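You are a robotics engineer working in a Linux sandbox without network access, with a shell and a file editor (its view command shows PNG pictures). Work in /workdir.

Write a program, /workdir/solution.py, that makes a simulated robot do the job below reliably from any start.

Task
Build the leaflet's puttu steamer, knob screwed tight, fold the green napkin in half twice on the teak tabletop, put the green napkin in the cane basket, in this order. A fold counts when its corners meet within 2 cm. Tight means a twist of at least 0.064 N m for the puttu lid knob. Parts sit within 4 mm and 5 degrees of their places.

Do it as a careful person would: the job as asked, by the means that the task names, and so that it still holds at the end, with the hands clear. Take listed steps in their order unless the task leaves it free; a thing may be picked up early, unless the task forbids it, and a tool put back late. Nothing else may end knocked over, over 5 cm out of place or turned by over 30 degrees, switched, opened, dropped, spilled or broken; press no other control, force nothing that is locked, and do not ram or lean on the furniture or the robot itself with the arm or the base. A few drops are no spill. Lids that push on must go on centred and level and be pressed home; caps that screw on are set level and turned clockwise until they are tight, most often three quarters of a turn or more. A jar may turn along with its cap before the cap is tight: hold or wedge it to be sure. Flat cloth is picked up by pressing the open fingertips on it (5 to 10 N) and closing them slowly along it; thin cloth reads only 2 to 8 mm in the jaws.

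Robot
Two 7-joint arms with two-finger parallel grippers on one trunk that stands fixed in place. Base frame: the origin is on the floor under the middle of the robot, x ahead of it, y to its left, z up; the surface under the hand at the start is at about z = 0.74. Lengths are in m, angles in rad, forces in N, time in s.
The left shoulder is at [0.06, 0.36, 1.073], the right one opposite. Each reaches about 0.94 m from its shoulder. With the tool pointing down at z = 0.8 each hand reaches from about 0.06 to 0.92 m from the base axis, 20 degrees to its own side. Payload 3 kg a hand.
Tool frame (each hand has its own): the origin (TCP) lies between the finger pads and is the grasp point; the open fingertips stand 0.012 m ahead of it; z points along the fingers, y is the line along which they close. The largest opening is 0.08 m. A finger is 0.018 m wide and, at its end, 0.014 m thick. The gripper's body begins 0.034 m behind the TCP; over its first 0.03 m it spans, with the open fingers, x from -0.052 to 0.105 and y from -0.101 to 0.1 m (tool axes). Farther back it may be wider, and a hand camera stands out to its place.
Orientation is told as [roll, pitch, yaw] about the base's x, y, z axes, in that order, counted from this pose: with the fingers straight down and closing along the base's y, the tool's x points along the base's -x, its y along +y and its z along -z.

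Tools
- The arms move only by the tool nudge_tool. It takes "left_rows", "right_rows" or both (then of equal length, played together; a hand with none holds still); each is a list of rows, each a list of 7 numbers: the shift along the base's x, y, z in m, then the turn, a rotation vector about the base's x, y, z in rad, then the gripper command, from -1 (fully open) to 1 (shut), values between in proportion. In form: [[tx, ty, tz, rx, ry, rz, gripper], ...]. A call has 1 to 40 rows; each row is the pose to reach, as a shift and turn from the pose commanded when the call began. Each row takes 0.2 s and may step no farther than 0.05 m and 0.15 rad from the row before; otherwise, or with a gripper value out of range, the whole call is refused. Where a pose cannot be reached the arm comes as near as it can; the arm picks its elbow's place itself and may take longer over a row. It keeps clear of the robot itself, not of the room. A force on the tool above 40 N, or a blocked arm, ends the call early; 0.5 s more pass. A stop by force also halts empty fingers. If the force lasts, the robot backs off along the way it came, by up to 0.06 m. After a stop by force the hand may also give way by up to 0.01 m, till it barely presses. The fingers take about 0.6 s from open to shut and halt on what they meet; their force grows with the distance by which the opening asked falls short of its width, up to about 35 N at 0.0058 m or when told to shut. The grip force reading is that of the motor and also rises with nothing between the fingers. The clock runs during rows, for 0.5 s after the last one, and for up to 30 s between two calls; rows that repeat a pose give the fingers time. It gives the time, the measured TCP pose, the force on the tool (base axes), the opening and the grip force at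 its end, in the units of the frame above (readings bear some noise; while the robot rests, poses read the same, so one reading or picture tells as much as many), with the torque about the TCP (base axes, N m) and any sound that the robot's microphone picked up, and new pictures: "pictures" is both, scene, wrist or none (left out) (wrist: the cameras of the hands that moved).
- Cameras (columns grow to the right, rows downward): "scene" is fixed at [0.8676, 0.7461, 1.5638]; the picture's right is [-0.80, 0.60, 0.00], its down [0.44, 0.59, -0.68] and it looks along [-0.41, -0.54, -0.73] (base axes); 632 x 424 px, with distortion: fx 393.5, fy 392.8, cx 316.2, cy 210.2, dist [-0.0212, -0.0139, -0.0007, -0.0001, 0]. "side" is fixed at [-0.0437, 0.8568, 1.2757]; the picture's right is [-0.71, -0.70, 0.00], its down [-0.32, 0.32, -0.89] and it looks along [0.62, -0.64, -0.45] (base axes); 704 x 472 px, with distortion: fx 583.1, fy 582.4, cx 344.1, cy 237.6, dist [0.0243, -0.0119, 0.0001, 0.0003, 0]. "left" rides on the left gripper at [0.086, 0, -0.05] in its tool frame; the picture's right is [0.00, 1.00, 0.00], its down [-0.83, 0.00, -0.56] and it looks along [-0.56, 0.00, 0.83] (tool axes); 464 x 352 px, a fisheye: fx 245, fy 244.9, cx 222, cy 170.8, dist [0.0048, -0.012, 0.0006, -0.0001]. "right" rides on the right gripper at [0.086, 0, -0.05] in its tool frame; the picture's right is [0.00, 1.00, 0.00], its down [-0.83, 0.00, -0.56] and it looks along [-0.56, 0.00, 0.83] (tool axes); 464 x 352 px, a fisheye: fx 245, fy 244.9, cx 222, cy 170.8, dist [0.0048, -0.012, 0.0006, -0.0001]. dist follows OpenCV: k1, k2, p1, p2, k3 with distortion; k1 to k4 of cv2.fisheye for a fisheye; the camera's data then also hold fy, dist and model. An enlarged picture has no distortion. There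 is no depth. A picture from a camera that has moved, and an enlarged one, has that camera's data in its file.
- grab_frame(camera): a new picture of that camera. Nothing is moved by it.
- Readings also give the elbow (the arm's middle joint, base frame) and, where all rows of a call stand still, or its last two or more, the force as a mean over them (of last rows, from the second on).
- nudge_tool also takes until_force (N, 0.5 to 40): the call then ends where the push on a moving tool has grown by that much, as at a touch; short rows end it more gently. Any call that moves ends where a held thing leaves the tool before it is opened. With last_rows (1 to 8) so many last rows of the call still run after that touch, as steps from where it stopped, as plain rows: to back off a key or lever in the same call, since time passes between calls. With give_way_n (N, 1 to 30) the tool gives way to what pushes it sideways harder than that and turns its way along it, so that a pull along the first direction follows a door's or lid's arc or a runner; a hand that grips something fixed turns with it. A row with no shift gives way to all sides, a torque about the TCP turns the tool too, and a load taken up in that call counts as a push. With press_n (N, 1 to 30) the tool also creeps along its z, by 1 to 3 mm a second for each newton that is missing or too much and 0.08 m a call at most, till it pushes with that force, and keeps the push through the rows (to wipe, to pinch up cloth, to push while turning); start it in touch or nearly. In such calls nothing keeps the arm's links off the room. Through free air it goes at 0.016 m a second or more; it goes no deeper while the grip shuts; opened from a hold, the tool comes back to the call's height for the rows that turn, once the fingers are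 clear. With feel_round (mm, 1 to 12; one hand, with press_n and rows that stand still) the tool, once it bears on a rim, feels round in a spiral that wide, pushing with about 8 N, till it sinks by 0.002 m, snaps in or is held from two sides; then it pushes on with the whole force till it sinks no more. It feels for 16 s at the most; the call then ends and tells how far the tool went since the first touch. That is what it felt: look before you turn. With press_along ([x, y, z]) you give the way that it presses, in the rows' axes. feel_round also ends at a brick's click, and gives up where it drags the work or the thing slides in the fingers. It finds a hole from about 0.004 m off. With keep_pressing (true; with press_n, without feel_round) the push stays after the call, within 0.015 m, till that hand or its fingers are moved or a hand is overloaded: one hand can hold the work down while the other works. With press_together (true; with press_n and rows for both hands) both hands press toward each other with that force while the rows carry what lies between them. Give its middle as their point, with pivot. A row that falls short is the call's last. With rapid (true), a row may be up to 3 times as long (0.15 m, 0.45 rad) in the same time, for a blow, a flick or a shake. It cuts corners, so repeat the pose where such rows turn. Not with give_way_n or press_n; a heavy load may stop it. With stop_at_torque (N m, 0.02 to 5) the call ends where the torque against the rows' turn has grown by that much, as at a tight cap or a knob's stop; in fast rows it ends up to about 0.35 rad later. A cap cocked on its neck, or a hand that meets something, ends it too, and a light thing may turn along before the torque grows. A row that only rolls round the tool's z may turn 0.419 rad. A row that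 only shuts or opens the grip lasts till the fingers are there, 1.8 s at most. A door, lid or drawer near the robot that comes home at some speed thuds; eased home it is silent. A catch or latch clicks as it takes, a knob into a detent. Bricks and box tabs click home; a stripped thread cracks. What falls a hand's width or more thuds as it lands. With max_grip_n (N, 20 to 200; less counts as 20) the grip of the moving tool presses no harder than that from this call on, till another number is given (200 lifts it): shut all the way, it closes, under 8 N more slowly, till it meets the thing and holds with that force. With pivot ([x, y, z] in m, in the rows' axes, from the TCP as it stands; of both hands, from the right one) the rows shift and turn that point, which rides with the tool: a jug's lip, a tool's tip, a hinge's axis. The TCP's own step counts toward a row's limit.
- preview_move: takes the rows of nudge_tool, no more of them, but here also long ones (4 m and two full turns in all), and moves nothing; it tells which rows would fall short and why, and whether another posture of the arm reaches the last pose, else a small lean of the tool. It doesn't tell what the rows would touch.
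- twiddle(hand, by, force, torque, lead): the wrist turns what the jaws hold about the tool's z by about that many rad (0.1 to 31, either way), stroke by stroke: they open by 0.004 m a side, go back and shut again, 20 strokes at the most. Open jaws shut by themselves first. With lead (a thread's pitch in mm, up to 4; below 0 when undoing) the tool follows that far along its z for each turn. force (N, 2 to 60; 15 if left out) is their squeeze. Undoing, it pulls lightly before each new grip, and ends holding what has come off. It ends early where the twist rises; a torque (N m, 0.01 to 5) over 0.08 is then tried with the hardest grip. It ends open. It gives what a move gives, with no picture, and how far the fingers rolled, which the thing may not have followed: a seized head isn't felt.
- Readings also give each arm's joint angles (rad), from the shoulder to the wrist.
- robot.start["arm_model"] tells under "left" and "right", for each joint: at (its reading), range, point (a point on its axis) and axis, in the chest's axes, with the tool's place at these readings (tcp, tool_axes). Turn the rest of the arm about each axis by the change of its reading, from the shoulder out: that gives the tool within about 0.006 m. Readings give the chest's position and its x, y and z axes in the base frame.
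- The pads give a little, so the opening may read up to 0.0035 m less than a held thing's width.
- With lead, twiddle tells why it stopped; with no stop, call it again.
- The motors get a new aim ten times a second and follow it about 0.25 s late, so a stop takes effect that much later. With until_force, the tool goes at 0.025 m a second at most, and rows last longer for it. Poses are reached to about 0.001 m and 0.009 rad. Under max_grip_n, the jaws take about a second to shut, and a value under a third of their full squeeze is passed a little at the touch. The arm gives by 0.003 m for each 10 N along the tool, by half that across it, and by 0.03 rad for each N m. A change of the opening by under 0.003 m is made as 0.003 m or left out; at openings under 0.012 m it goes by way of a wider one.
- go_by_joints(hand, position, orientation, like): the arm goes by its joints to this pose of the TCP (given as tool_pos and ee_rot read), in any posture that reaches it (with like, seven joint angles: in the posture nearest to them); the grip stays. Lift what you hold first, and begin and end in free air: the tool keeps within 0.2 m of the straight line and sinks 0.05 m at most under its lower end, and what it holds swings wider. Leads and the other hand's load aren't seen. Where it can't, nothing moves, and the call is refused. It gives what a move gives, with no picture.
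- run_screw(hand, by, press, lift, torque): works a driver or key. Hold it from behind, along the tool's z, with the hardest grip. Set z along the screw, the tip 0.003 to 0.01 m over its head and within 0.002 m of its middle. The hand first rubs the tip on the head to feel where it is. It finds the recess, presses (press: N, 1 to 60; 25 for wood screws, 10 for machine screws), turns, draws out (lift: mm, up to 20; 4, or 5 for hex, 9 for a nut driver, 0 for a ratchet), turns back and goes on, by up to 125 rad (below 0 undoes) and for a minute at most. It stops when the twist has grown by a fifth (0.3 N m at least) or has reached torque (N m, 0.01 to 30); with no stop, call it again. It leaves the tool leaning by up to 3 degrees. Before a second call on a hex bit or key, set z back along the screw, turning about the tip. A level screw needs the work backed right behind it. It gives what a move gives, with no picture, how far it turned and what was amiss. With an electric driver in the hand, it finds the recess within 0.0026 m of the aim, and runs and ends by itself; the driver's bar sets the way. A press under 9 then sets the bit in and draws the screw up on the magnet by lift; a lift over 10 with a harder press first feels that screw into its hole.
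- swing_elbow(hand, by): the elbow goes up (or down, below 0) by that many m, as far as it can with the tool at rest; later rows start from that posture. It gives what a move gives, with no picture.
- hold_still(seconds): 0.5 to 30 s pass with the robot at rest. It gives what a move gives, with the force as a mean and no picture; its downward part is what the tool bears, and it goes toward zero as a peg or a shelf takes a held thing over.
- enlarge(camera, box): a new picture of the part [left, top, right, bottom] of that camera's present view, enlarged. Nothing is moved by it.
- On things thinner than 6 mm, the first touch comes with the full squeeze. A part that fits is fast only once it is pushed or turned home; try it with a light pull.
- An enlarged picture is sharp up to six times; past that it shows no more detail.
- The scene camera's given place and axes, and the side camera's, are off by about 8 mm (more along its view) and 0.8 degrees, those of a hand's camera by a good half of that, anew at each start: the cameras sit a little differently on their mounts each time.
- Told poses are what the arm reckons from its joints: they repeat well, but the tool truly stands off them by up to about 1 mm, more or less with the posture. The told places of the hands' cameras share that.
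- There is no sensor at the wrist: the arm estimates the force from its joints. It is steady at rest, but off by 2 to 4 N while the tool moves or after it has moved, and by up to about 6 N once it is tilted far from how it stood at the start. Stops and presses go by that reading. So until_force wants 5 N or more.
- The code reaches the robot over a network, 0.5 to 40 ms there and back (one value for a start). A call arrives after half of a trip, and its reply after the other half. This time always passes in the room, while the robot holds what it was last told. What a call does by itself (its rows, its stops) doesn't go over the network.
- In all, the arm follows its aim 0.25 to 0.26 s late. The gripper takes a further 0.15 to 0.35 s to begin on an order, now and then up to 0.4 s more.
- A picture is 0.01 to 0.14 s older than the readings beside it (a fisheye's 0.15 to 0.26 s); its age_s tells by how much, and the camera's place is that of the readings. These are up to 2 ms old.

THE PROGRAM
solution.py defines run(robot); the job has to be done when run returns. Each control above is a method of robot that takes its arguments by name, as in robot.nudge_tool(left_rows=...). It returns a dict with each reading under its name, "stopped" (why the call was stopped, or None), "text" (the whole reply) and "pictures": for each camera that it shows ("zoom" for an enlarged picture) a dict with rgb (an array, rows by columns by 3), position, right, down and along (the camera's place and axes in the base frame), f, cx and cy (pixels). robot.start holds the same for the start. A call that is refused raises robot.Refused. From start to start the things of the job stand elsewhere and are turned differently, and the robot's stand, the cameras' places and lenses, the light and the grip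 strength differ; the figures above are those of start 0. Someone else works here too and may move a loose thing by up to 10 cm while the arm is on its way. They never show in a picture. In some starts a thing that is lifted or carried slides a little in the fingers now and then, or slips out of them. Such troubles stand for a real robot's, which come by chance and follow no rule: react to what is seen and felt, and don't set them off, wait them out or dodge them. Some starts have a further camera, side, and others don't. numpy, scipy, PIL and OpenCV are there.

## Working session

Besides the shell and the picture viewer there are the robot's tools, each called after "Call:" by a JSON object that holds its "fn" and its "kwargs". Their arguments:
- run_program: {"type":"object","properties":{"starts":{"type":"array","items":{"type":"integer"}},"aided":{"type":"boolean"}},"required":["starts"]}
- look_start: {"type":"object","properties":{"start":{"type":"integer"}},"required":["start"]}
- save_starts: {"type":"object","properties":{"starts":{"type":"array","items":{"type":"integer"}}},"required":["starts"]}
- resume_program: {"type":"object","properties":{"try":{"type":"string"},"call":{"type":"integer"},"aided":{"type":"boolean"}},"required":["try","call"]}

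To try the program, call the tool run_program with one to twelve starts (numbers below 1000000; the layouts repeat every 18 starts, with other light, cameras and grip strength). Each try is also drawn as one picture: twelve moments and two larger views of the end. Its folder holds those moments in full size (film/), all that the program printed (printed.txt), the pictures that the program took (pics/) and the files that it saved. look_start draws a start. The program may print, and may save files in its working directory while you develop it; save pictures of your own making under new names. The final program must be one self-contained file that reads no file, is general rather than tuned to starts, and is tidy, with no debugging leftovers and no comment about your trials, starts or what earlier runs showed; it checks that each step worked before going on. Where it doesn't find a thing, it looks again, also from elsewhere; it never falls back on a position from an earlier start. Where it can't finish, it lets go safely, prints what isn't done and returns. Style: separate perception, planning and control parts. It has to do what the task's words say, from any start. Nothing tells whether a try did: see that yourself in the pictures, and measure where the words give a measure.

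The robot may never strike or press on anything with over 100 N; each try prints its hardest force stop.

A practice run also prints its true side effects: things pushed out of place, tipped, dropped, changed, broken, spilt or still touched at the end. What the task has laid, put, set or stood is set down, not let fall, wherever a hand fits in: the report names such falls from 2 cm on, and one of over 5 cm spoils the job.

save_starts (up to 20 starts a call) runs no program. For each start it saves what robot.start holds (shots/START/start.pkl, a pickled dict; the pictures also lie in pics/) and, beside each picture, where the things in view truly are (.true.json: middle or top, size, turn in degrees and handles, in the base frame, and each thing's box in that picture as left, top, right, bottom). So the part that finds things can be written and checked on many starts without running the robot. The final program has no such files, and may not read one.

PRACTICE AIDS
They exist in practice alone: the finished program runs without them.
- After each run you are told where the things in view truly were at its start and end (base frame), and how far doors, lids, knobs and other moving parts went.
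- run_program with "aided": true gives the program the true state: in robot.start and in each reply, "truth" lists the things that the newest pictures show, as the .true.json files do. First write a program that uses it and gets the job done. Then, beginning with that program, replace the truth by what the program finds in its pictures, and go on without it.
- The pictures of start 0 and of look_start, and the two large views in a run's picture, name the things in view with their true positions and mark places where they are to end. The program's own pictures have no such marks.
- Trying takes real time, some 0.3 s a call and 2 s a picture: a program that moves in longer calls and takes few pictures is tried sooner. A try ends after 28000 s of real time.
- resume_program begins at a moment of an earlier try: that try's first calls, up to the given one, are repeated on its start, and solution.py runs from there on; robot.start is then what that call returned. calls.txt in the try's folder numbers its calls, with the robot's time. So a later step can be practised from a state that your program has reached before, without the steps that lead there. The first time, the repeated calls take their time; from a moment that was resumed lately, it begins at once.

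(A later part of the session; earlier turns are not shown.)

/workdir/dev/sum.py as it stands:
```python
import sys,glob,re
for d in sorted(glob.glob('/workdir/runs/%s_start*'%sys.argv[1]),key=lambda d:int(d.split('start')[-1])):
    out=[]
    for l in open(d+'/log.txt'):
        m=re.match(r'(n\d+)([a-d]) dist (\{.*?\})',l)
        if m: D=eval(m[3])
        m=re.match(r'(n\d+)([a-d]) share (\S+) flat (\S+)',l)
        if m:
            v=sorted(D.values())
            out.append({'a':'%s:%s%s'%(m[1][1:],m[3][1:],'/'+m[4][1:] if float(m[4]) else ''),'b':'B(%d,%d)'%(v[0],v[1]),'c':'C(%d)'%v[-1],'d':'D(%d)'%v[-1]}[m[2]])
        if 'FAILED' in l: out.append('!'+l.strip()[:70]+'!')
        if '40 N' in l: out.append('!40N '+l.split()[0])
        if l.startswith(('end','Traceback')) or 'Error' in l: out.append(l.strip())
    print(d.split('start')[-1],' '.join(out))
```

```bash
cd /workdir; cat src/60_rig.py src/62_pilot.py src/66_cloth.py; cat dev/dbg.py tmp/c_common.py tmp/e_cloth.py
```

```text
# ---------------------------------------------------------------------------
# Control: the robot's calls
# ---------------------------------------------------------------------------

ROW_TIME = 0.2
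MAX_ROWS = 40


class Rig:
    """The robot with its latest readings, moved by absolute poses."""

    def __init__(self, robot):
        self.robot = robot
        self.readings = dict(robot.start)
        chest = Pose(np.array(self.readings["chest position"]), np.array(self.readings["chest axes"]).T)
        self.arms = {hand: ArmModel(robot.start["arm_model"][hand], chest) for hand in HANDS}
        self.opening = {hand: FULL_OPENING if self.width(hand) > 0.02 else 0.0 for hand in HANDS}

    def call(self, control, **arguments):
        try:
            reply = getattr(self.robot, control)(**arguments)
        except self.robot.Refused as refusal:
            raise StepFailed(f"{control} was refused: {refusal}") from refusal
        self.readings.update(reply)
        return reply

    def pose(self, hand):
        axes = Rotation.from_euler("xyz", self.readings[hand + "_ee_rot"]).as_matrix() @ FINGERS_DOWN
        return Pose(np.array(self.readings[hand + "_tool_pos"]), axes)

    def joints(self, hand):
        return np.array(self.readings[hand + "_joint angles"])

    def width(self, hand):
        return self.readings[hand + "_grip_width"]

    def force(self, hand):
        return np.array(self.readings[hand + "_wrist_force"])

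    def wait(self, seconds):
        self.call("hold_still", seconds=seconds)

    def play(self, steps, go_on=False, **options):
        """Play {hand: [(pose, opening), ...]} and give the last reply; with go_on, a loss of what is held does not end it."""
        total, done = len(next(iter(steps.values()))), 0
        while True:
            rows = {}
            for hand, row_goals in steps.items():
                start = self.pose(hand)
                rows[hand] = np.array([np.r_[pose.p - start.p, turn_vector(pose.R @ start.R.T), 1 - 2 * opening / FULL_OPENING]
                                       for pose, opening in row_goals[done:done + MAX_ROWS]])
                if done and norm(rows[hand][0, :3]) > 0.045:
                    return self.play({hand: [(self.pose(hand).blend(goals[done][0], 0.5), goals[done][1]), *goals[done:]]
                                      for hand, goals in steps.items()}, go_on, **options)
            turned = np.max([norm(r[:, 3:6]) for r in rows.values()], axis=0)
            count = int(np.argmax(turned > 2.8)) or len(turned)
            reply = self.call("nudge_tool", **{hand + "_rows": r[:count].tolist() for hand, r in rows.items()}, **options)
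            lost = go_on and re.search(r"row (\d+).*left the tool", reply["stopped"] or "")
            done += int(lost[1]) if lost else count
            for hand, row_goals in steps.items():
                self.opening[hand] = row_goals[done - 1][1]
            if lost:
                reply["stopped"] = None
            if done == total or reply["stopped"] or "out of reach" in reply["text"]:
                return reply

    def follow(self, paths, speed=0.2, spin=0.6, rest=0, **options):
        """Take the hands through their waypoints {hand: [pose, ...]} together."""
        steps = {hand: [] for hand in paths}
        legs = {hand: list(itertools.pairwise([self.pose(hand), *path])) for hand, path in paths.items()}
        for leg in zip(*legs.values()):
            seconds = max(max(norm(b.p - a.p) / speed, norm(turn_vector(b.R @ a.R.T)) / spin) for a, b in leg)
            count = max(1, int(np.ceil(seconds / ROW_TIME - 0.1)))
            for hand, (a, b) in zip(paths, leg):
                steps[hand] += [(a.blend(b, (i + 1) / count), self.opening[hand]) for i in range(count)]
        return self.play({hand: rows + rows[-1:] * rest for hand, rows in steps.items()}, **options)

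    def glide(self, paths, within=0.003, **options):
        """As follow, but the hands have to arrive; a small miss is corrected."""
        for _ in range(3):
            reply = self.follow(paths, **options)
            paths = {hand: path[-1:] for hand, path in paths.items()}
            miss = max(max(norm(self.pose(hand).p - goal.p), 0.06 * norm(turn_vector(self.pose(hand).R @ goal.R.T)))
                       for hand, (goal,) in paths.items())
            if reply["stopped"] or miss < within or "out of reach" in reply["text"]:
                break
        if reply["stopped"] or miss > 0.006:
            raise StepFailed(f"a hand did not get to its place ({reply['stopped'] or 'out of reach'})")

    def move(self, hand, *path, **options):
        return self.glide({hand: path}, **options)

    def swing(self, hand, pose):
        """Go to a pose in free air, by the joints where the arm has to change its posture."""
        joints, margin = (x[0] for x in self.arms[hand].solve([pose]))
        if margin < 0:
            raise StepFailed(f"the {hand} hand cannot reach {np.round(pose.p, 2)}")
        angles = Rotation.from_matrix(pose.R @ FINGERS_DOWN).as_euler("xyz")
        self.call("go_by_joints", hand=hand, position=pose.p.tolist(), orientation=angles.tolist(), like=joints.tolist())

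    def jaws(self, hands, *openings, **options):
        """Take the fingers of the hands through the openings."""
        return self.play({hand: [(self.pose(hand), opening) for opening in openings] for hand in hands}, go_on=True, **options)


# ---------------------------------------------------------------------------
# Control: moving about the room and looking
# ---------------------------------------------------------------------------

class Pilot:
    """Takes the hands from place to place and keeps the picture of the room."""

    def __init__(self, robot):
        self.rig, self.room, self.mount = Rig(robot), Room(), Mount()

    def space(self, without=()):
        return Space(self.rig.arms, self.room, without)

    def travel(self, hand, goal, without=(), load=0.0):
        """Go over everything to the goal, coming down on it from above."""
        rig = self.rig
        up, over = self.space(without).route(hand, rig.pose(hand), goal, rig.opening[hand], load)
        if norm(up.p - rig.pose(hand).p) > 0.005:
            rig.follow({hand: [up]})
        try:
            rig.swing(hand, over)
        except StepFailed:
            rig.swing(hand, self.space().parked(hand))
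            rig.swing(hand, over)
        if norm(goal.p - rig.pose(hand).p) > 0.004:
            rig.move(hand, goal)

    def park(self, hand):
        place = self.space().parked(hand)
        if norm(self.rig.pose(hand).p - place.p) > 0.05:
            self.travel(hand, place)

    def picture(self, points=None, margin=0.0):
        """A picture from the looking hand, enlarged round the points if any are given."""
        rig = self.rig
        tool, opening = rig.pose(LOOKER), rig.width(LOOKER)
        if points is None:
            return View(rig.call("grab_frame", camera=LOOKER)["pictures"][LOOKER], tool, opening, self.mount)
        lens = rig.robot.start["pictures"][LOOKER] if LOOKER in rig.robot.start["pictures"] else rig.call("grab_frame", camera=LOOKER)["pictures"][LOOKER]
        pixels = vec(lens["cx"], lens["cy"]) + lens["f"] * sight_angles(tool, points)
        border = lens["f"] * margin / norm(points.mean(axis=0) - tool @ CAMERA_MOUNT)
        box = np.array([pixels.min(axis=0) - border, pixels.max(axis=0) + border]).clip(0, lens["rgb"].shape[1::-1])
        return View(rig.call("enlarge", camera=LOOKER, box=box.astype(int).ravel().tolist())["pictures"]["zoom"], tool, opening, self.mount)

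    def look(self, points, margin, distances, elevations, yaws=ALL_ROUND):
        self.park(other(LOOKER))
        self.travel(LOOKER, plan_look(self.space(), self.rig.joints(LOOKER), points, distances, elevations, yaws))
        self.rig.wait(0.5)
        return self.picture(points, margin)


# ---------------------------------------------------------------------------
# Control: the napkin
# ---------------------------------------------------------------------------

LEAST_CLOTH, MOST_CLOTH = 0.0008, 0.005
MOST_LAYS = 14
FLAT_ENOUGH = 0.45


class Folder:
    """Spreads the napkin, folds it and puts it in the basket."""

    def __init__(self, pilot):
        self.pilot, self.rig, self.room = pilot, pilot.rig, pilot.room

    def look(self):
        """The napkin as it lies now, sought where it was last known to be and then over the whole table."""
        for distance in (0.52, 0.58, 0.62):
            points = self.room.napkin
            self.view = self.pilot.look(points, 0.07, (distance, distance - 0.06), (1.5, 1.35, 1.2))
            try:
                napkin = Napkin(Plan(self.view, points.min(axis=0) - 0.09, points.max(axis=0) + 0.09, TABLE + 0.002), self.room.front)
                self.room.napkin = napkin.outline[::10]
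                if napkin.whole:
                    return napkin
            except StepFailed:
                pass
            plan = whole_table(self.pilot.picture())
            self.room.napkin = plan.outline(napkin_patch(plan))[::10]
        raise StepFailed("the napkin cannot be seen whole")

    def approach(self, picks, opening):
        """Bring the open hands just over their pinches; two hands come in from their own sides."""
        rig, space = self.rig, self.pilot.space()
        if len(picks) == 1:
            self.pilot.park(other(*picks))
        for hand, pick in picks.items():
            aside = vec(0, 1 if hand == "left" else -1, 0) * 0.09 * (len(picks) - 1)
            options = [space.lifted(hand, pick.shifted(aside * share), height) for share in (1, 0.5, 0) for height in (0.93, 1.0, 0.86)]
            self.pilot.travel(hand, options[np.argmax(space.ease(hand, options, FULL_OPENING)[0].clip(None, 0.5))])
        rig.opening.update({hand: opening for hand in picks})
        rig.glide({hand: [pick.raised(0.07)] for hand, pick in picks.items()})

    def pinch(self, picks, opening):
        """Press the fingertips on the cloth and close them."""
        rig = self.rig
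        rig.glide({hand: [pick.raised(0.004)] for hand, pick in picks.items()}, speed=0.12)
        rig.jaws(picks, *[opening] * 4, press_n=7)
        rig.jaws(picks, *np.linspace(opening, 0.014, 5)[1:], 0.0, 0.0, press_n=7)
        for _ in range(3):
            if max(map(rig.width, picks)) > MOST_CLOTH:
                rig.jaws(picks, 0.0, 0.0)
        if not self.holding(picks):
            raise StepFailed("a pinch came up empty")

    def holding(self, hands):
        return all(self.rig.width(hand) > LEAST_CLOTH for hand in hands)

    def draw_taut(self, carry, span):
        """Part the hands till the held edge pulls; gives the span at which it is straight but not strained."""
        widest = carry.lay(min(carry.hang.span + carry.hang.slack, NAPKIN_SIDE - 0.01))
        stopped = self.rig.follow({hand: path[:1] for hand, path in widest.items()}, speed=0.012, until_force=5)["stopped"]
        return max(span, norm(self.rig.pose("left").p - self.rig.pose("right").p) - 0.012 * bool(stopped))

    def let_go(self, hands, opening):
        """Open the fingers and lift them off."""
        rig = self.rig
        rig.jaws(hands, *np.linspace(0.014, opening, 3))
        rig.follow({hand: [rig.pose(hand).raised(0.06)] for hand in hands}, speed=0.1)
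        rig.opening.update({hand: FULL_OPENING for hand in hands})
        aside = {hand: vec(0, 0.05 if hand == "left" else -0.05, 0) * (len(hands) - 1) for hand in hands}
        rig.follow({hand: [rig.pose(hand).shifted(aside[hand] + UP * 0.08)] for hand in hands})

    def put_back(self, trail, stops):
        """Take the hands back down the trail that they came by, from the nearest of its stops."""
        nearest = np.argmin([sum(norm(path[i].p - self.rig.pose(hand).p) for hand, path in trail.items()) for i in range(stops)])
        self.rig.follow({hand: path[max(0, nearest - 1)::-1] for hand, path in trail.items()}, speed=0.12, go_on=True)

    def carry_out(self, carry):
        """Take the napkin up and lay it down as planned; if that fails, it is set down and let go."""
        rig, hang, hands = self.rig, carry.hang, list(carry.grips)
        span = hang.span - (0.015 if hang.slack else 0.0)
        hoist = carry.hoist(span)
        self.approach(carry.picks, hang.opening)
        try:
            self.pinch(carry.picks, hang.opening)
            try:
                rig.glide(hoist, speed=0.18, rest=3, go_on=True)
            except StepFailed:
                self.put_back({hand: [carry.picks[hand].raised(0.015), *path] for hand, path in hoist.items()}, len(hoist[hands[0]]) + 1)
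                raise
            self.room.napkin = carry.end @ hang.footprint
            if hang.slack and self.holding(hands):
                span = self.draw_taut(carry, span)
            rig.glide(carry.lay(span), speed=0.13, go_on=True)
            if not self.holding(hands):
                raise StepFailed("the napkin slipped out of the fingers")
            if hang.parting == hang.opening:
                rig.follow({hand: [rig.pose(hand).raised(-0.005)] for hand in hands}, speed=0.02)
        finally:
            self.let_go(hands, hang.parting)

    def spread(self):
        """Hang the napkin up and lay it out till it lies flat; gives it as it lies then."""
        last_held, shunned = [], []
        for lay in range(MOST_LAYS):
            napkin = self.look()
            if napkin.flatness > FLAT_ENOUGH:
                return napkin
            carry = plan_spreading(self.pilot.space(), napkin, last_held, shunned)
            try:
                self.carry_out(carry)
                last_held, shunned = [self.rig.pose(hand).p for hand in carry.grips], []
            except StepFailed as trouble:
                print(f"Spreading the napkin: {trouble}.")
                shunned += [pinch.p for pinch in carry.hang.pinches]
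        raise StepFailed("the napkin could not be spread flat")


import builtins, pickle, time, json, os
np.set_printoptions(precision=4,suppress=True,linewidth=170)
_log=open('log.txt','w'); T0=time.time()
def log(*a): builtins.print(*a,file=_log,flush=True)
TRUTH={}
_call=Rig.call
def _note(r):
    for t in r.get('truth') or []: TRUTH[t['name']+('T' if 'top' in t else '')]=t
def call(s,control,**k):
    r=_call(s,control,**k); _note(r); s.ncall=getattr(s,'ncall',0)+1
    odd=[l for l in r['text'].split('\n') if not l.startswith(('time','left_','right_','chest','left joints allow','right joints allow','taken','stops so far')) and 'cx and cy' not in l]
    if odd: log('  #%d t=%s'%(s.ncall,s.readings['time']),control,' | '.join(odd)[:400])
    return r
Rig.call=call
def state(g,h,tag=''):
    r=g.readings; log(tag,h,'#%d'%g.ncall,'t',r['time'],'real %.0f'%(time.time()-T0),'p',g.pose(h).p,'rot',r[h+'_ee_rot'],'F',g.force(h),'w',g.width(h),'gf',r[h+'_grasp_force'],'q',np.round(g.joints(h),2))
def keep(name,v):
    v=pickle.loads(pickle.dumps({k:(x.p,x.R) if isinstance(x,Pose) else x for k,x in vars(v).items() if k not in('raw_colours','hidden','mount')}|{'error':v.mount.error,'cast':v.mount.cast,'truth':dict(TRUTH)}))
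    pickle.dump(v,open(name+'.vw','wb'))
def _project(c,P):
    A=np.array([c['right'],c['down'],c['along']]); q=(np.array(P)-c['position'])@A.T
    return np.stack([c['cx']+c['f']*q[:,0]/q[:,2],c['cy']+c['f']*q[:,1]/q[:,2]],1)
_cams={}
def zoom_at(g,name,P,rad,cam='scene'):
    if cam not in _cams: _cams[cam]=g.robot.start['pictures'].get(cam) or g.call('grab_frame',camera=cam)['pictures'][cam]
    c=_cams[cam]; H,W=c['rgb'].shape[:2]; u=_project(c,np.array([P]))[0]; k=c['f']*rad/norm(np.array(P)-c['position'])
    try: p=g.call('enlarge',camera=cam,box=[int(x) for x in (max(0,u[0]-k),max(0,u[1]-k),min(W,u[0]+k),min(H,u[1]+k))])['pictures']['zoom']; cv2.imwrite(name+'.png',p['rgb'][:,:,::-1])
    except StepFailed: pass
def guarded(f):
    def run(robot):
        import traceback
        P=Pilot(robot); P.rig.ncall=0; _note(robot.start)
        try: f(P)
        except Exception: log(traceback.format_exc())
        log('end t %s real %.0f'%(P.rig.readings['time'],time.time()-T0))
    return run
NAMES={POT:'puttu pot',NOZZLE:'steam nozzle',CUP:'puttu cup',SIEVE:'sieve disc',LID:'puttu cup lid',KNOB:'puttu lid knob'}
def tpose(S):
    t=TRUTH[NAMES[S]]; R=turn(UP*np.radians(t['yaw'])); c=np.array(t['centre'])
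    return Pose(c-R@[.0245 if S is CUP else 0,0,S.height/2],R)
def tlog(tag,*Ss):
    for S in Ss:
        t=TRUTH[NAMES[S]]; log(' ',tag,S.name,'foot',tpose(S).p,'yaw',t['yaw'],'tilt',t['tilt'])
def cd(tag):
    if 'green napkin' not in TRUTH: return
    c=np.array(TRUTH['green napkin']['own_corners']); log(tag,'dist',{f'{i}{j}':round(1000*norm(c[i]-c[j])) for i,j in itertools.combinations(range(4),2)},c.tolist())
    return c
def draw_nap(N,view,truth=None,marks=()):
    P=N.plan; im=sample(view.rgb,view.project(P.grid))[:,:,::-1].copy(); I=lambda p:tuple(np.round(P.cells(np.array(p))).astype(int))
    for p,h in zip(N.outline,N.hem_likeness):
        cv2.circle(im,I(p),1,(255,80,0) if h>.3 else (0,0,0),-1)
    for t in N.tips:
        if t.likeness>.3: cv2.putText(im,'%.2f'%t.likeness,I(t.p-.025*t.inward-[0,.02,0]),0,.7,(0,255,255),2)
        if t.likeness>.55:
            for w in (1,-1): cv2.circle(im,I(N.run(t.index,w*N.hem_length(t,w))),6,(255,0,255),2)
    if truth and 'green napkin' in truth:
      for i,c in enumerate(truth['green napkin']['own_corners']): cv2.circle(im,I(c),4,(0,0,255),-1); cv2.putText(im,'%d:%d'%(i,round(c[2]*1000-741)),I(np.array(c)+[.022,.004,0]),0,.6,(80,80,255),2)
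    for m in marks: cv2.drawMarker(im,I(m),(255,255,0),0,22,2)
    cv2.putText(im,'%.2f'%N.share,(5,im.shape[0]-8),0,.8,(255,255,255),2)
    return im[::-1,::-1] if 0 else im
def restore(P,s):
    g=P.rig; R=P.room; D=SAVED[s]; TRUTH.update({k:v for k,v in D['truth'].items() if k not in TRUTH})
    P.mount.cast=np.array(D['cast']); P.mount.error=np.array(D['error'])
    t=TRUTH['teak tabletopT']['top']; R.front=t[0]-.39; R.ends=(t[1]-.7775,t[1]+.7775)
    def fp(n,off): t=TRUTH[n]; return frame(at_height(t['centre'],TABLE),np.radians(t['yaw']+off))
    R.board=fp('yellow prep board',90); R.basket=fp('cane basket',90); R.leaflet=fp('puttu steamer leaflet',90)@frame(vec(-.0965,0,0),0)
    R.parts={S:tpose(S) for S in PARTS if NAMES[S] in TRUTH}; c=np.array(TRUTH['green napkin']['corners']+TRUTH['green napkin']['own_corners']); R.napkin=c*[1,1,0]+[0,0,TABLE]
def closeup(P,name,p,d=.2,el=.5,r=.06,yaws=ALL_ROUND):
    try: v=P.look(np.array([p]),r,(d,d+.04),(el,el+.15,el+.3),yaws); cv2.imwrite(name+'.png',v.rgb[:,:,::-1])
    except StepFailed as e: log('closeup',name,e)
def survey(P):
    g=P.rig; P.park('right'); g.swing('left',viewpoint(vec(.56,.2,.74),.58,np.pi,1.5,.1)); g.wait(.5)
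    o=P.picture(); P.mount.cast=colour_cast(o); R=find_room(o); vars(P.room).update(vars(R)); R=P.room; keep('over',o)
    R.parts[POT]=Pose(R.board.p+UP*.01,np.eye(3)); pts=R.board@(BOARD.corners*(1.15,1.5,1)); V=[]
    for i,y in enumerate((np.pi,-1.2,.9)):
        V.append(P.look(pts,.02,(.42,.38,.46),(1.2,1.35,1.05),y+np.arange(-2,3)*.2)); keep('s%d'%i,V[-1])
    R.board=fit({BOARD:R.board},[o]+V,(.012,.008,.005,.003,.002,.0015),mount=P.mount)[BOARD]
    N=find_room(o); R.front,R.basket,R.leaflet=N.front,N.basket,N.leaflet; log('mount',P.mount.error*1000,'front',R.front,R.ends)
    plan=whole_table(o); R.napkin=plan.outline(napkin_patch(plan))[::10]
    R.parts={S:tpose(S) for S in PARTS}
def move_pot(P):
    g=P.rig; R=P.room; L='left'; site=building_site(P.space()); S=P.space([POT]); pot=R.parts[POT]; log('site',site,'board',R.board.p)
    ys=ALL_ROUND; a=[Pose(pot.p+UP*.082,pointing_down(y)) for y in ys]; b=[Pose(site+UP*.082,pointing_down(y)) for y in ys]
    ea,eb=S.ease(L,a,.05)[0],S.ease(L,b,.05)[0]; i=np.argmax(np.minimum(ea,eb)); log('ease',ea[i],eb[i])
    g.jaws([L],.01); P.travel(L,a[i].raised(.06)); g.move(L,a[i],speed=.08); g.jaws([L],.03,.04,.05,.08)
    g.move(L,a[i].raised(.15)); g.move(L,at:=b[i].raised(.15)); g.move(L,b[i].raised(.015)); g.follow({L:[b[i].raised(-.015)]},until_force=6)
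    g.jaws([L],.015); g.move(L,b[i].raised(.12)); g.jaws([L],.08)
    c=Pose(site,np.eye(3)); R.parts[POT]=c
SH={'n':0,'tag':'a'}
_look=Folder.look
def look(F):
    N=_look(F); SH['n']+=1; name=SH['name']='n%02d%s'%(SH['n'],SH['tag']); SH['N']=N
    keep(name,F.view); cd(name); cv2.imwrite(name+'.png',draw_nap(N,F.view,TRUTH))
    log(name,'share %.2f flat %.2f'%(N.share,N.flatness),'call',F.rig.ncall,'t',F.rig.readings['time'],'real %.0f'%(time.time()-T0),'rect',bounding_rectangle(N.outline)[1]); return N
Folder.look=look
_co=Folder.carry_out
def carry_out(F,C):
    name=SH['name']; H=C.hang; im=draw_nap(SH['N'],F.view,TRUTH,[q.p for q in H.pinches]); fl=(H.pinches[0].R[:,0]@(H.pinches[0].p-SH['N'].middle))<0
    log(' PLAN',name,'n',len(H.pinches),'span %.3f'%H.span,'flip',fl,'lean',H.lean,'end',C.end.p,'ang %.0f sweep %.0f'%(np.degrees(heading(C.end.R[:,0])),np.degrees(C.sweep)),{h[0]:(i,int(np.sign(y))) for h,(i,y) in C.grips.items()})
    cv2.putText(im,'%s %.0f'%('FLIP' if fl else 'unfl',np.degrees(heading(C.end.R[:,0]))),(90,im.shape[0]-8),0,.8,(255,255,255),2); cv2.imwrite(name+'.png',im)
    try: _co(F,C)
    except StepFailed as e: log(' FAILED',e); raise
Folder.carry_out=carry_out
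_taut=Folder.draw_taut
def taut(s,c,span):
    r=_taut(s,c,span); log('  taut %.3f -> %.3f'%(c.hang.span,r)); return r
Folder.draw_taut=taut
_pinch=Folder.pinch
def pinch(s,p,o):
    try: _pinch(s,p,o)
    finally: log('  pinch',[s.rig.width(h) for h in p],'call',s.rig.ncall)
Folder.pinch=pinch
def near(F,name):
    try:
        v=F.pilot.look(F.room.napkin,.03,(.3,.34),(1.5,1.35)); keep(name,v)
    except StepFailed as e: log('near',e)
def cycle(F):
    SH['tag']='a'; N=F.spread(); S=F.pilot.space()
    F.carry_out(plan_first_fold(S,N)); SH['tag']='b'; N=F.look()
    C=plan_second_fold(S,N); F.carry_out(C); SH['tag']='c'; N=F.look(); near(F,SH['name']+'_near')
    F.carry_out(plan_stowing(S,N,C.end)); SH['tag']='d'; N=F.look(); near(F,SH['name']+'_near')
@guarded
def run(P):
    import traceback
    survey(P); move_pot(P); F=Folder(P); global MOST_LAYS; MOST_LAYS=9
    while time.time()-T0<1500:
        try: cycle(F)
        except StepFailed as e: log('CYCLE FAILED',e,[l.strip() for l in traceback.format_exc().split('\n') if ' in ' in l and 'File' in l][-4:])
```

```bash
cd /workdir; python3 dev/sum.py 034 | cut -c1-1400; ls runs/034_start11 | head -50; grep -n -i "stop\|FAILED\|PLAN\|taut\|pinch" runs/034_start11/log.txt | cut -c1-260 | head -70
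```

```text
0 01:.18 02:.43 03:.71 04:.40 05:.35 06:.92/.08 07:.92/.74 B(6,19) C(41) !FAILED a hand did not get to its place (out of reach)! !CYCLE FAILED a hand did not get to its place (out of reach) ['File "so! end t 477.1 real 1732
1 01:.18 02:.39 03:.78 04:.88 05:.93 06:.94/.24 07:.95 08:.93 09:.93 !CYCLE FAILED the napkin could not be spread flat ['File "solution.py",! end t 459.4 real 1608
2 01:.19 !FAILED the napkin slipped out of the fingers! 02:.21 03:.33 04:.45 05:.47 !FAILED a hand did not get to its place (out of reach)! 06:.47 07:.37 08:.41 09:.36 !CYCLE FAILED the napkin could not be spread flat ['File "solution.py",! end t 484.4 real 1553
3 01:.21 02:.40 03:.59 !FAILED a hand did not get to its place (out of reach)! 04:.59 05:.57 06:.93 07:.94/.09 !FAILED go_by_joints was refused: it found no way there; nothing moved! 08:.94/.11 09:.92/.14 !CYCLE FAILED the napkin could not be spread flat ['File "solution.py",! 10:.89 11:.89 12:.91 13:.94/.05 14:.93 15:.94/.28 16:.93 17:.92 18:.94 !CYCLE FAILED the napkin could not be spread flat ['File "solution.py",! end t 851.4 real 2853
4 01:.23 02:.39 03:.49 !FAILED go_by_joints was refused: it found no way there; nothing moved! 04:.49 05:.35 06:.46 07:.49 !FAILED go_by_joints was refused: it found no way there; nothing moved! 08:.49 09:.30 !CYCLE FAILED the napkin could not be spread flat ['File "solution.py",! 10:.37 11:.71 12:.66 13:.69 14:.92 15:.88 16:.69 17:.81 18:.81 !CYCLE FAILED the napkin could not be spread flat ['File "solution.py",! end t 821.4 real 2878
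5 01:.18 !FAILED a hand did not get to its place (stopped in row 1 (left hand): ! 02:.28 !40N #53 !FAILED a hand did not get to its place (stopped in row 32 (left hand):! !40N FAILED 03:.27 04:.37 05:.36 06:.61 !40N #121 !FAILED a hand did not get to its place (stopped in row 1 (right hand):! !40N FAILED 07:.87 08:.84 09:.87 !CYCLE FAILED the napkin could not be spread flat ['File "solution.py",! end t 471.4 real 1693
6 01:.24 02:.49 03:.80 04:.88/.18 !FAILED a hand did not get to its place (out of reach)! 05:.42 06:.86 07:.84 08:.84 09:.84 !CYCLE FAILED the napkin could not be spread flat ['File "solution.py",! end t 484.9 real 1671
7 01:.20 02:.22 03:.57 04:.60 05:.68 06:.63 07:.42 !40N #133 08:.83 09:.80 !FAILED a hand did not get to its place (out of reach)! !CYCLE FAILED the napkin could not be spread flat ['File "solution.py",! end t 467.4 real 1571
9 01:.21 02:.24 03:.32 04:.26 05:.29 !FAILED a hand did not get to its place (out of reach)! 06:.30 07:.38 08:.39 09:.90/.17 !CYCLE FAILED the napkin could not be spread flat ['File "solution.py",! end t 530.8 real 1893
11 01:.24 !40N #38 !FAILED a hand did not get to its place (stopped in row 32 (left hand):! !40N FAILED 02:.42 03:.66 !40N #72 !FAILED a hand did not get to its place (stopped in row 32 (left hand):! !40N FAILED 04:.50 !40N #86 !FAILED a hand did not get to its place (stopped in row 32 (left hand):! !40N FAILED 05:.45 !40N #100 !FAILED a hand did not get to its place (stopped in row 32 (left hand):! !40N FAILED 06:.42 !40N #114 !FAILED a hand did not get to its place (stopped in row 32 (left hand):! !40N FAILED 07:.35 !40N #128 !FAILED a hand did not get to its place (stopped in row 32 (left hand):! !40N FAILED 08:.37 09:.32 !40N #161 !FAILED a hand did not get to its place (stopped in row 32 (left hand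):! !40N FAILED !CYCLE FAILED the napkin could not be spread flat ['File "solution.py",! end t 450.5 real 1695
13 01:.19 02:.40 03:.72 04:.92/.53 B(6,15) C(95) D(195) 08:.30 09:.20 10:.39 11:.32 12:.35 13:.32 14:.37 15:.49 !FAILED a hand did not get to its place (out of reach)! 16:.49 !CYCLE FAILED the napkin could not be spread flat ['File "solution.py",! end t 728.6 real 2684
16 01:.20 02:.49 !FAILED a hand did not get to its place (out of reach)! 03:.49 04:.44 !FAILED a hand did not get to its place (out of reach)! 05:.20 06:.29 07:.41 !FAILED a hand did not get to its place (out of reach)! 08:.16 !FAILED a hand did not get to its place (out of reach)! !CYCLE FAILED the napkin is not in sight ['File "solution.py", line 166! !CYCLE FAILED the napkin is not in sight ['File "solution.py", line 166! !CYCLE FAILED the napkin is not in sight ['File "solution.py", line 166! !CYCLE FAILED the napkin is not in sight ['File "solution.py", line 166! !CYCLE FAILED the napkin is not in sight ['File "solution.py", line 166! !CYCLE FAILED the napkin is not in sight ['File "solution.py", line 166! !CYCLE FAILED the napkin is not in sight ['File "solution.py", line 166! !CYCLE FAILED the napkin is not in sight ['File "solution.py", line 166! !CYCLE FAILED the napkin is not in sight ['File "solution.py", line 166! end t 385.1 real 1505
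calls.txt
film
film.png
log.txt
n01a.png
n01a.vw
n02a.png
n02a.vw
n03a.png
n03a.vw
n04a.png
n04a.vw
n05a.png
n05a.vw
n06a.png
n06a.vw
n07a.png
n07a.vw
n08a.png
n08a.vw
n09a.png
n09a.vw
over.vw
pics
printed.txt
s0.vw
s1.vw
s2.vw
solution.py
4:  #23 t=54.3 nudge_tool stopped in row 1 (left hand): the force on the tool changed by as much as was asked; the commanded pose now lies on the row's line, as far along as the tool got
7: PLAN n01a n 1 span 0.000 flip False lean 0.0 end [0.5788 0.4267 0.74  ] ang 68 sweep 226 {'l': (0, -1)}
8:  pinch [0.0017] call 35
9:  #38 t=103.5 nudge_tool stopped in row 32 (left hand): the force on the tool passed its limit at 40 N (the readings are from after the stop); the commanded pose is now the measured one
10: FAILED a hand did not get to its place (stopped in row 32 (left hand): the force on the tool passed its limit at 40 N (the readings are from after the stop); the commanded pose is now the measured one)
13: PLAN n02a n 2 span 0.147 flip True lean 0.0 end [0.7959 0.0584 0.74  ] ang -15 sweep -41 {'l': (0, -1), 'r': (1, 1)}
14:  pinch [0.0017, 0.0017] call 50
15:  taut 0.147 -> 0.187
18: PLAN n03a n 1 span 0.000 flip False lean 0.0 end [0.5788 0.4267 0.74  ] ang 68 sweep 222 {'l': (0, -1)}
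19:  pinch [0.0024] call 69
20:  #72 t=197.3 nudge_tool stopped in row 32 (left hand): the force on the tool passed its limit at 40 N (the readings are from after the stop); the commanded pose is now the measured one
21: FAILED a hand did not get to its place (stopped in row 32 (left hand): the force on the tool passed its limit at 40 N (the readings are from after the stop); the commanded pose is now the measured one)
24: PLAN n04a n 1 span 0.000 flip False lean 0.0 end [0.5788 0.4267 0.74  ] ang 68 sweep 2 {'l': (0, -1)}
25:  pinch [0.0017] call 83
26:  #86 t=236.9 nudge_tool stopped in row 32 (left hand): the force on the tool passed its limit at 40 N (the readings are from after the stop); the commanded pose is now the measured one
27: FAILED a hand did not get to its place (stopped in row 32 (left hand): the force on the tool passed its limit at 40 N (the readings are from after the stop); the commanded pose is now the measured one)
30: PLAN n05a n 1 span 0.000 flip False lean 0.0 end [0.5788 0.4267 0.74  ] ang 68 sweep 30 {'l': (0, -1)}
31:  pinch [0.002] call 97
32:  #100 t=272.1 nudge_tool stopped in row 32 (left hand): the force on the tool passed its limit at 40 N (the readings are from after the stop); the commanded pose is now the measured one
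33: FAILED a hand did not get to its place (stopped in row 32 (left hand): the force on the tool passed its limit at 40 N (the readings are from after the stop); the commanded pose is now the measured one)
36: PLAN n06a n 1 span 0.000 flip False lean 0.0 end [0.5788 0.4267 0.74  ] ang 68 sweep 207 {'l': (0, -1)}
37:  pinch [0.002] call 111
38:  #114 t=314.1 nudge_tool stopped in row 32 (left hand): the force on the tool passed its limit at 40 N (the readings are from after the stop); the commanded pose is now the measured one
39: FAILED a hand did not get to its place (stopped in row 32 (left hand): the force on the tool passed its limit at 40 N (the readings are from after the stop); the commanded pose is now the measured one)
42: PLAN n07a n 1 span 0.000 flip False lean 0.0 end [0.5788 0.4267 0.74  ] ang 68 sweep -44 {'l': (0, -1)}
43:  pinch [0.0017] call 125
44:  #128 t=349.8 nudge_tool stopped in row 32 (left hand): the force on the tool passed its limit at 40 N (the readings are from after the stop); the commanded pose is now the measured one
45: FAILED a hand did not get to its place (stopped in row 32 (left hand): the force on the tool passed its limit at 40 N (the readings are from after the stop); the commanded pose is now the measured one)
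48: PLAN n08a n 2 span 0.136 flip True lean 0.0 end [0.7659 0.0784 0.74  ] ang -15 sweep 5 {'l': (0, -1), 'r': (1, 1)}
49:  pinch [0.0034, 0.0027] call 140
50:  #143 t=387.3 nudge_tool stopped in row 11 (right hand): the force on the tool changed by as much as was asked; the commanded pose now lies on the row's line, as far along as the tool got
51:  taut 0.136 -> 0.148
54: PLAN n09a n 1 span 0.000 flip False lean 0.0 end [0.5788 0.4267 0.74  ] ang 68 sweep -100 {'l': (0, -1)}
55:  pinch [0.0024] call 158
56:  #161 t=446.2 nudge_tool stopped in row 32 (left hand): the force on the tool passed its limit at 40 N (the readings are from after the stop); the commanded pose is now the measured one
57: FAILED a hand did not get to its place (stopped in row 32 (left hand): the force on the tool passed its limit at 40 N (the readings are from after the stop); the commanded pose is now the measured one)
58:CYCLE FAILED the napkin could not be spread flat ['File "solution.py", line 1799, in run', 'File "solution.py", line 1790, in cycle', 'File "solution.py", line 1670, in spread']
```

```bash
cd /workdir; cat dev/tile.py dev/lib.py; python3 dev/tile.py 4 470 runs/034_start3/n{06,07,09,10,11,12,13,14,15,16,17,18}a.png; grep "PLAN\|taut" runs/034_start3/log.txt | cut -c1-160 | tail -32
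```

```text
#!/usr/bin/env python3
import sys,cv2,numpy as np,os
cols=int(sys.argv[1]); W=int(sys.argv[2]); fs=[f for f in sys.argv[3:] if os.path.exists(f)]
ims=[]; cv2.imwrite('/workdir/tmp/a.png',np.zeros((8,8,3),np.uint8))
if not fs: sys.exit('no files')
for f in fs:
    im=cv2.imread(f); h,w=im.shape[:2]; im=cv2.resize(im,(W,int(h*W/w)),interpolation=cv2.INTER_AREA if W<w else cv2.INTER_CUBIC)
    cv2.putText(im,os.path.basename(f)[:-4],(4,16),0,.5,(255,255,0),1); ims.append(im)
rows=[]
for i in range(0,len(ims),cols):
    r=ims[i:i+cols]; H=max(x.shape[0] for x in r)
    r=[np.pad(x,((0,H-x.shape[0]),(0,0),(0,0))) for x in r]; r+=[np.zeros_like(r[0])]*(cols-len(r)); rows.append(np.hstack(r))
cv2.imwrite('/workdir/tmp/a.png',np.vstack(rows))
import glob,os,pickle,json,time,sys
exec(''.join(open(f).read() for f in sorted(glob.glob('/workdir/src/*.py'))))
np.set_printoptions(precision=4,suppress=True,linewidth=170)
def start(s): return pickle.load(open(f'/workdir/shots/{s}/start.pkl','rb'))
class FakeRobot:
    Refused=Exception
    def __init__(s,n): s.start=start(n)
def load(f,mount=None):
    p=pickle.load(open(f,'rb')); v=View(p,Pose(*p['tool']),p.get('opening',.08),mount or Mount()); v.truth={t['name']+('T' if 'top' in t else ''):t for t in p.get('truth') or []}; return v
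NAMES={POT:'puttu pot',NOZZLE:'steam nozzle',CUP:'puttu cup',SIEVE:'sieve disc',LID:'puttu cup lid',KNOB:'puttu lid knob'}
def middle(part,pose): return pose@vec(.0245*(part is CUP),0,part.height/2)
def draw(v,poses,k=2):
    im=cv2.resize(v.rgb[:,:,::-1],None,fx=k,fy=k,interpolation=cv2.INTER_CUBIC)
    for m,q in poses.items():
        e=Edges(m,q,v,.001)
        for u,a in zip(v.project(q@e.points),e.agreement): cv2.circle(im,tuple(np.round((u+.5)*k-.5).astype(int)),1,(0,int(255*a),int(255*(1-a))),-1)
    return im
def vload(f):
    d=pickle.load(open(f,'rb')); v=View.__new__(View); v.mount=Mount(d.pop('error'),d.pop('cast'))
    for k,x in d.items(): setattr(v,k,Pose(*x) if k in('told','tool') else x)
    return v
 PLAN n01a n 1 span 0.000 flip False lean 0.0 end [ 0.7631 -0.1672  0.74  ] ang -53 sweep 109 {'r': (0, 1)}
 PLAN n02a n 1 span 0.000 flip False lean 0.0 end [0.7937 0.1751 0.74  ] ang 22 sweep -93 {'l': (0, -1)}
 PLAN n03a n 2 span 0.160 flip False lean 0.0 end [0.3485 0.0797 0.74  ] ang -172 sweep -66 {'r': (0, -1), 'l': (1, 1)}
 PLAN n04a n 2 span 0.186 flip False lean 0.0 end [0.752  0.1032 0.74  ] ang 0 sweep 42 {'l': (0, -1), 'r': (1, 1)}
  taut 0.186 -> 0.187
 PLAN n05a n 2 span 0.309 flip False lean 0.0 end [0.341  0.0007 0.74  ] ang -172 sweep 81 {'r': (0, -1), 'l': (1, 1)}
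  taut 0.309 -> 0.310
 PLAN n06a n 2 span 0.330 flip False lean 0.0 end [0.773  0.0858 0.74  ] ang 7 sweep 4 {'l': (0, -1), 'r': (1, 1)}
  taut 0.330 -> 0.333
 PLAN n07a n 2 span 0.257 flip False lean 0.0 end [0.3635 0.0397 0.74  ] ang -172 sweep 84 {'r': (0, -1), 'l': (1, 1)}
 PLAN n08a n 2 span 0.288 flip False lean 0.0 end [0.3485 0.0197 0.74  ] ang -172 sweep -7 {'r': (0, -1), 'l': (1, 1)}
  taut 0.288 -> 0.282
 PLAN n09a n 2 span 0.285 flip False lean 0.0 end [0.7805 0.0397 0.74  ] ang -8 sweep -12 {'l': (0, -1), 'r': (1, 1)}
  taut 0.285 -> 0.287
 PLAN n10a n 2 span 0.313 flip False lean 0.0 end [0.773  0.0407 0.74  ] ang -8 sweep -2 {'l': (0, -1), 'r': (1, 1)}
  taut 0.313 -> 0.349
 PLAN n11a n 2 span 0.288 flip False lean 0.0 end [0.7955 0.0597 0.74  ] ang -8 sweep -6 {'l': (0, 1), 'r': (1, 1)}
  taut 0.288 -> 0.286
 PLAN n12a n 2 span 0.286 flip False lean 0.0 end [ 0.3635 -0.0203  0.74  ] ang -172 sweep 14 {'r': (0, -1), 'l': (1, 1)}
  taut 0.286 -> 0.284
 PLAN n13a n 2 span 0.317 flip False lean 0.0 end [0.773  0.0858 0.74  ] ang 7 sweep 0 {'l': (0, -1), 'r': (1, 1)}
  taut 0.317 -> 0.320
 PLAN n14a n 2 span 0.287 flip False lean 0.0 end [ 0.3785 -0.0003  0.74  ] ang -172 sweep -1 {'r': (0, -1), 'l': (1, 1)}
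  taut 0.287 -> 0.294
 PLAN n15a n 2 span 0.288 flip False lean 0.0 end [0.7805 0.0397 0.74  ] ang -8 sweep -18 {'l': (0, -1), 'r': (1, 1)}
  taut 0.288 -> 0.287
 PLAN n16a n 2 span 0.309 flip False lean 0.0 end [0.773  0.0407 0.74  ] ang -8 sweep 1 {'l': (0, -1), 'r': (1, 1)}
  taut 0.309 -> 0.318
 PLAN n17a n 2 span 0.330 flip False lean 0.0 end [0.773  0.0858 0.74  ] ang 7 sweep 16 {'l': (0, -1), 'r': (1, 1)}
  taut 0.330 -> 0.327
 PLAN n18a n 2 span 0.329 flip False lean 0.0 end [0.773  0.0858 0.74  ] ang 7 sweep -1 {'l': (0, -1), 'r': (1, 1)}
  taut 0.329 -> 0.326
```

View /workdir/tmp/a.png

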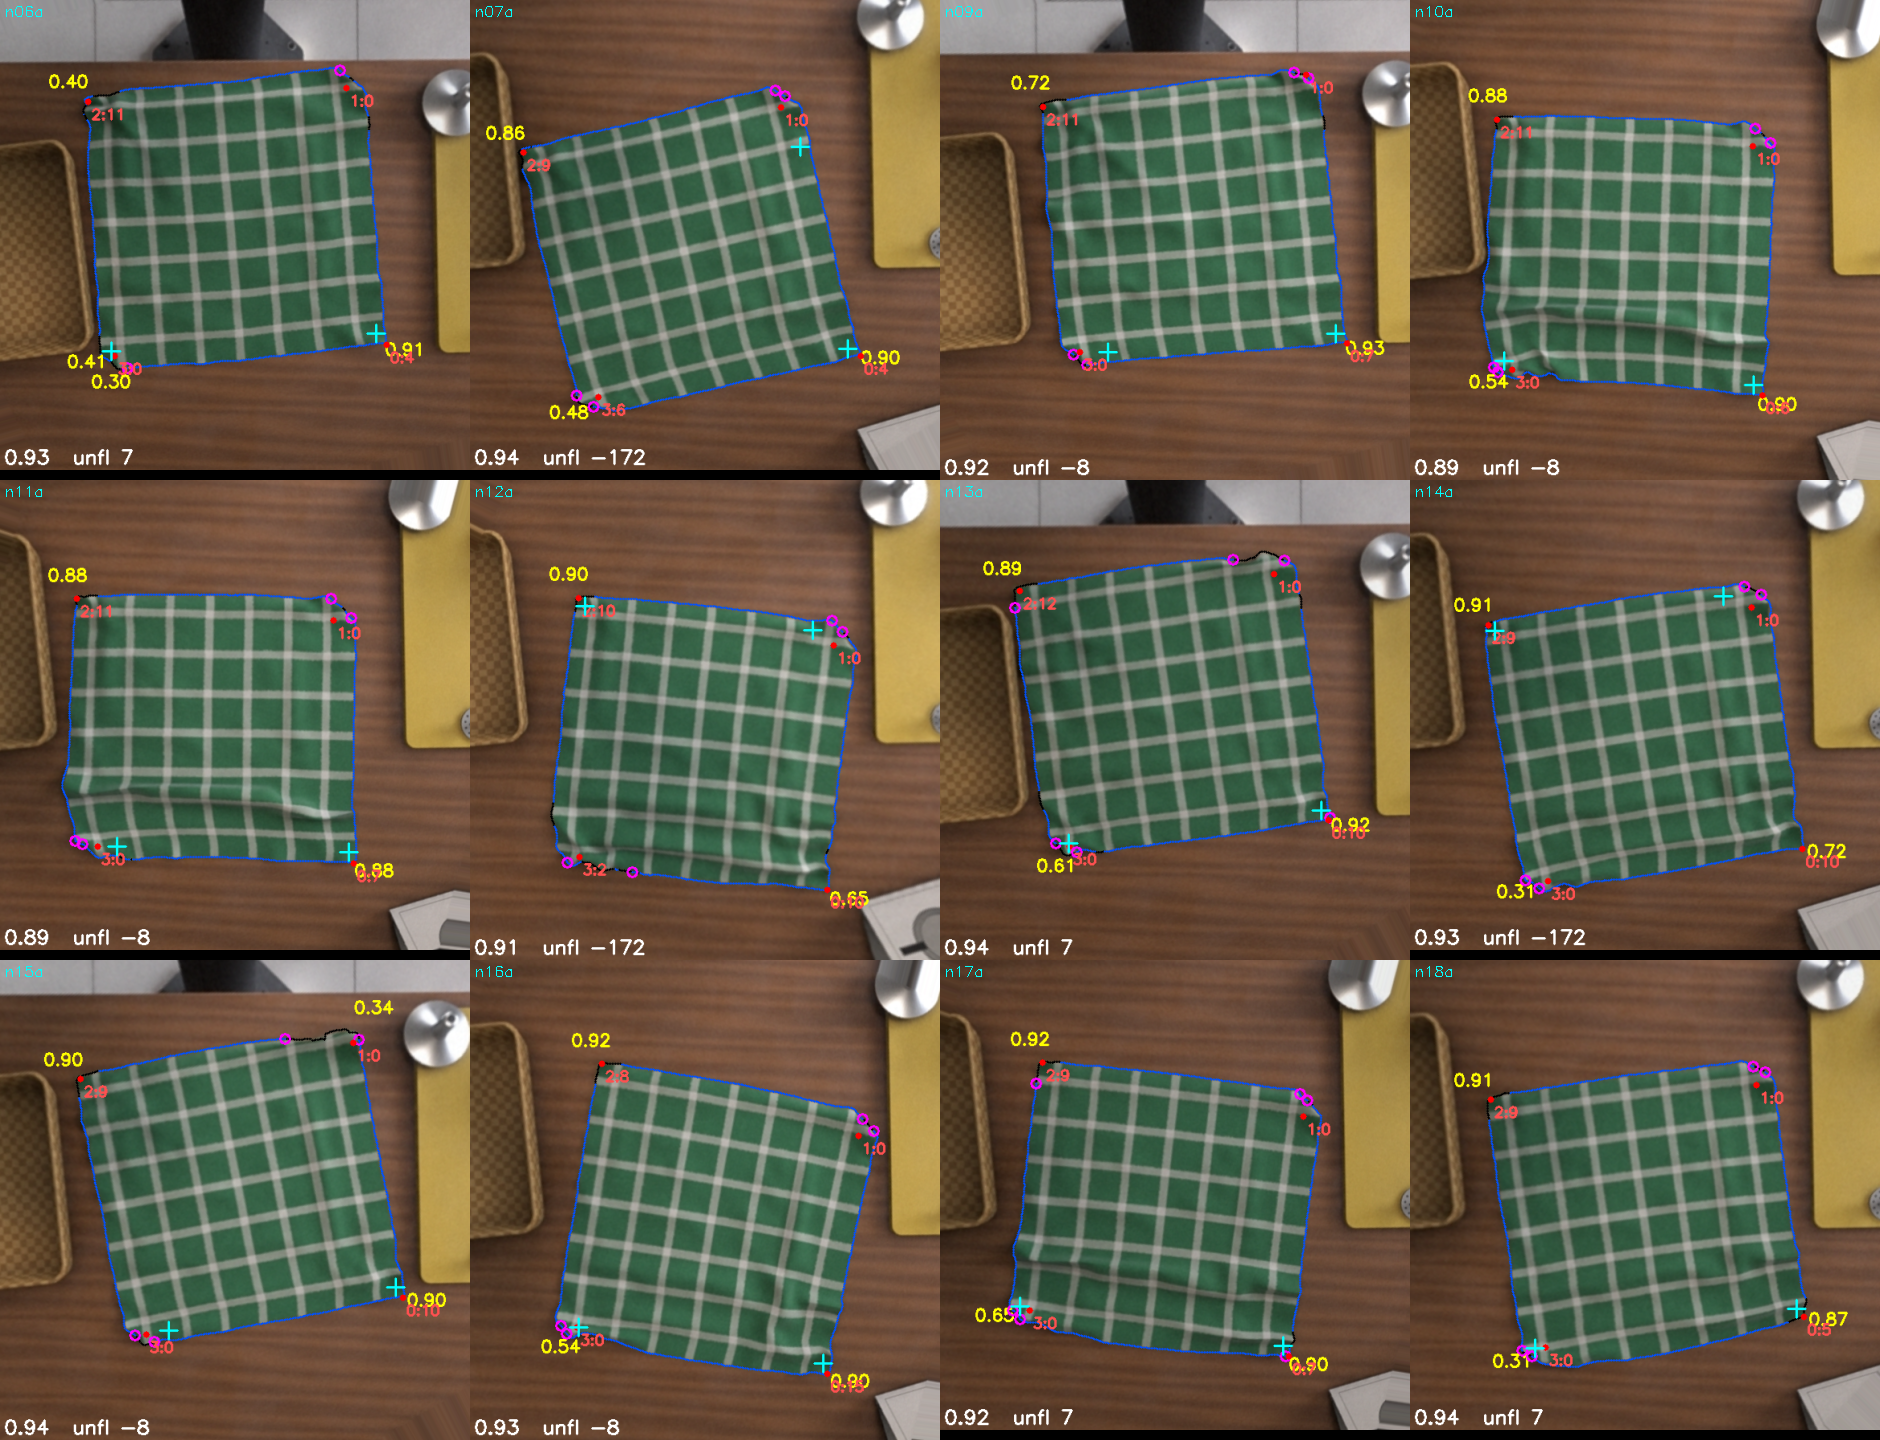

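```bash
cd /workdir; python3 dev/tile.py 5 380 runs/034_start3/n{01,02,04,05,06}a.png runs/034_start1/n{01,02,03,04,05}a.png runs/034_start13/n{01,02,03,04}a.png runs/034_start13/n05b.png runs/034_start6/n{01,02,03,04,06}a.png
```

```text
(no output)
```

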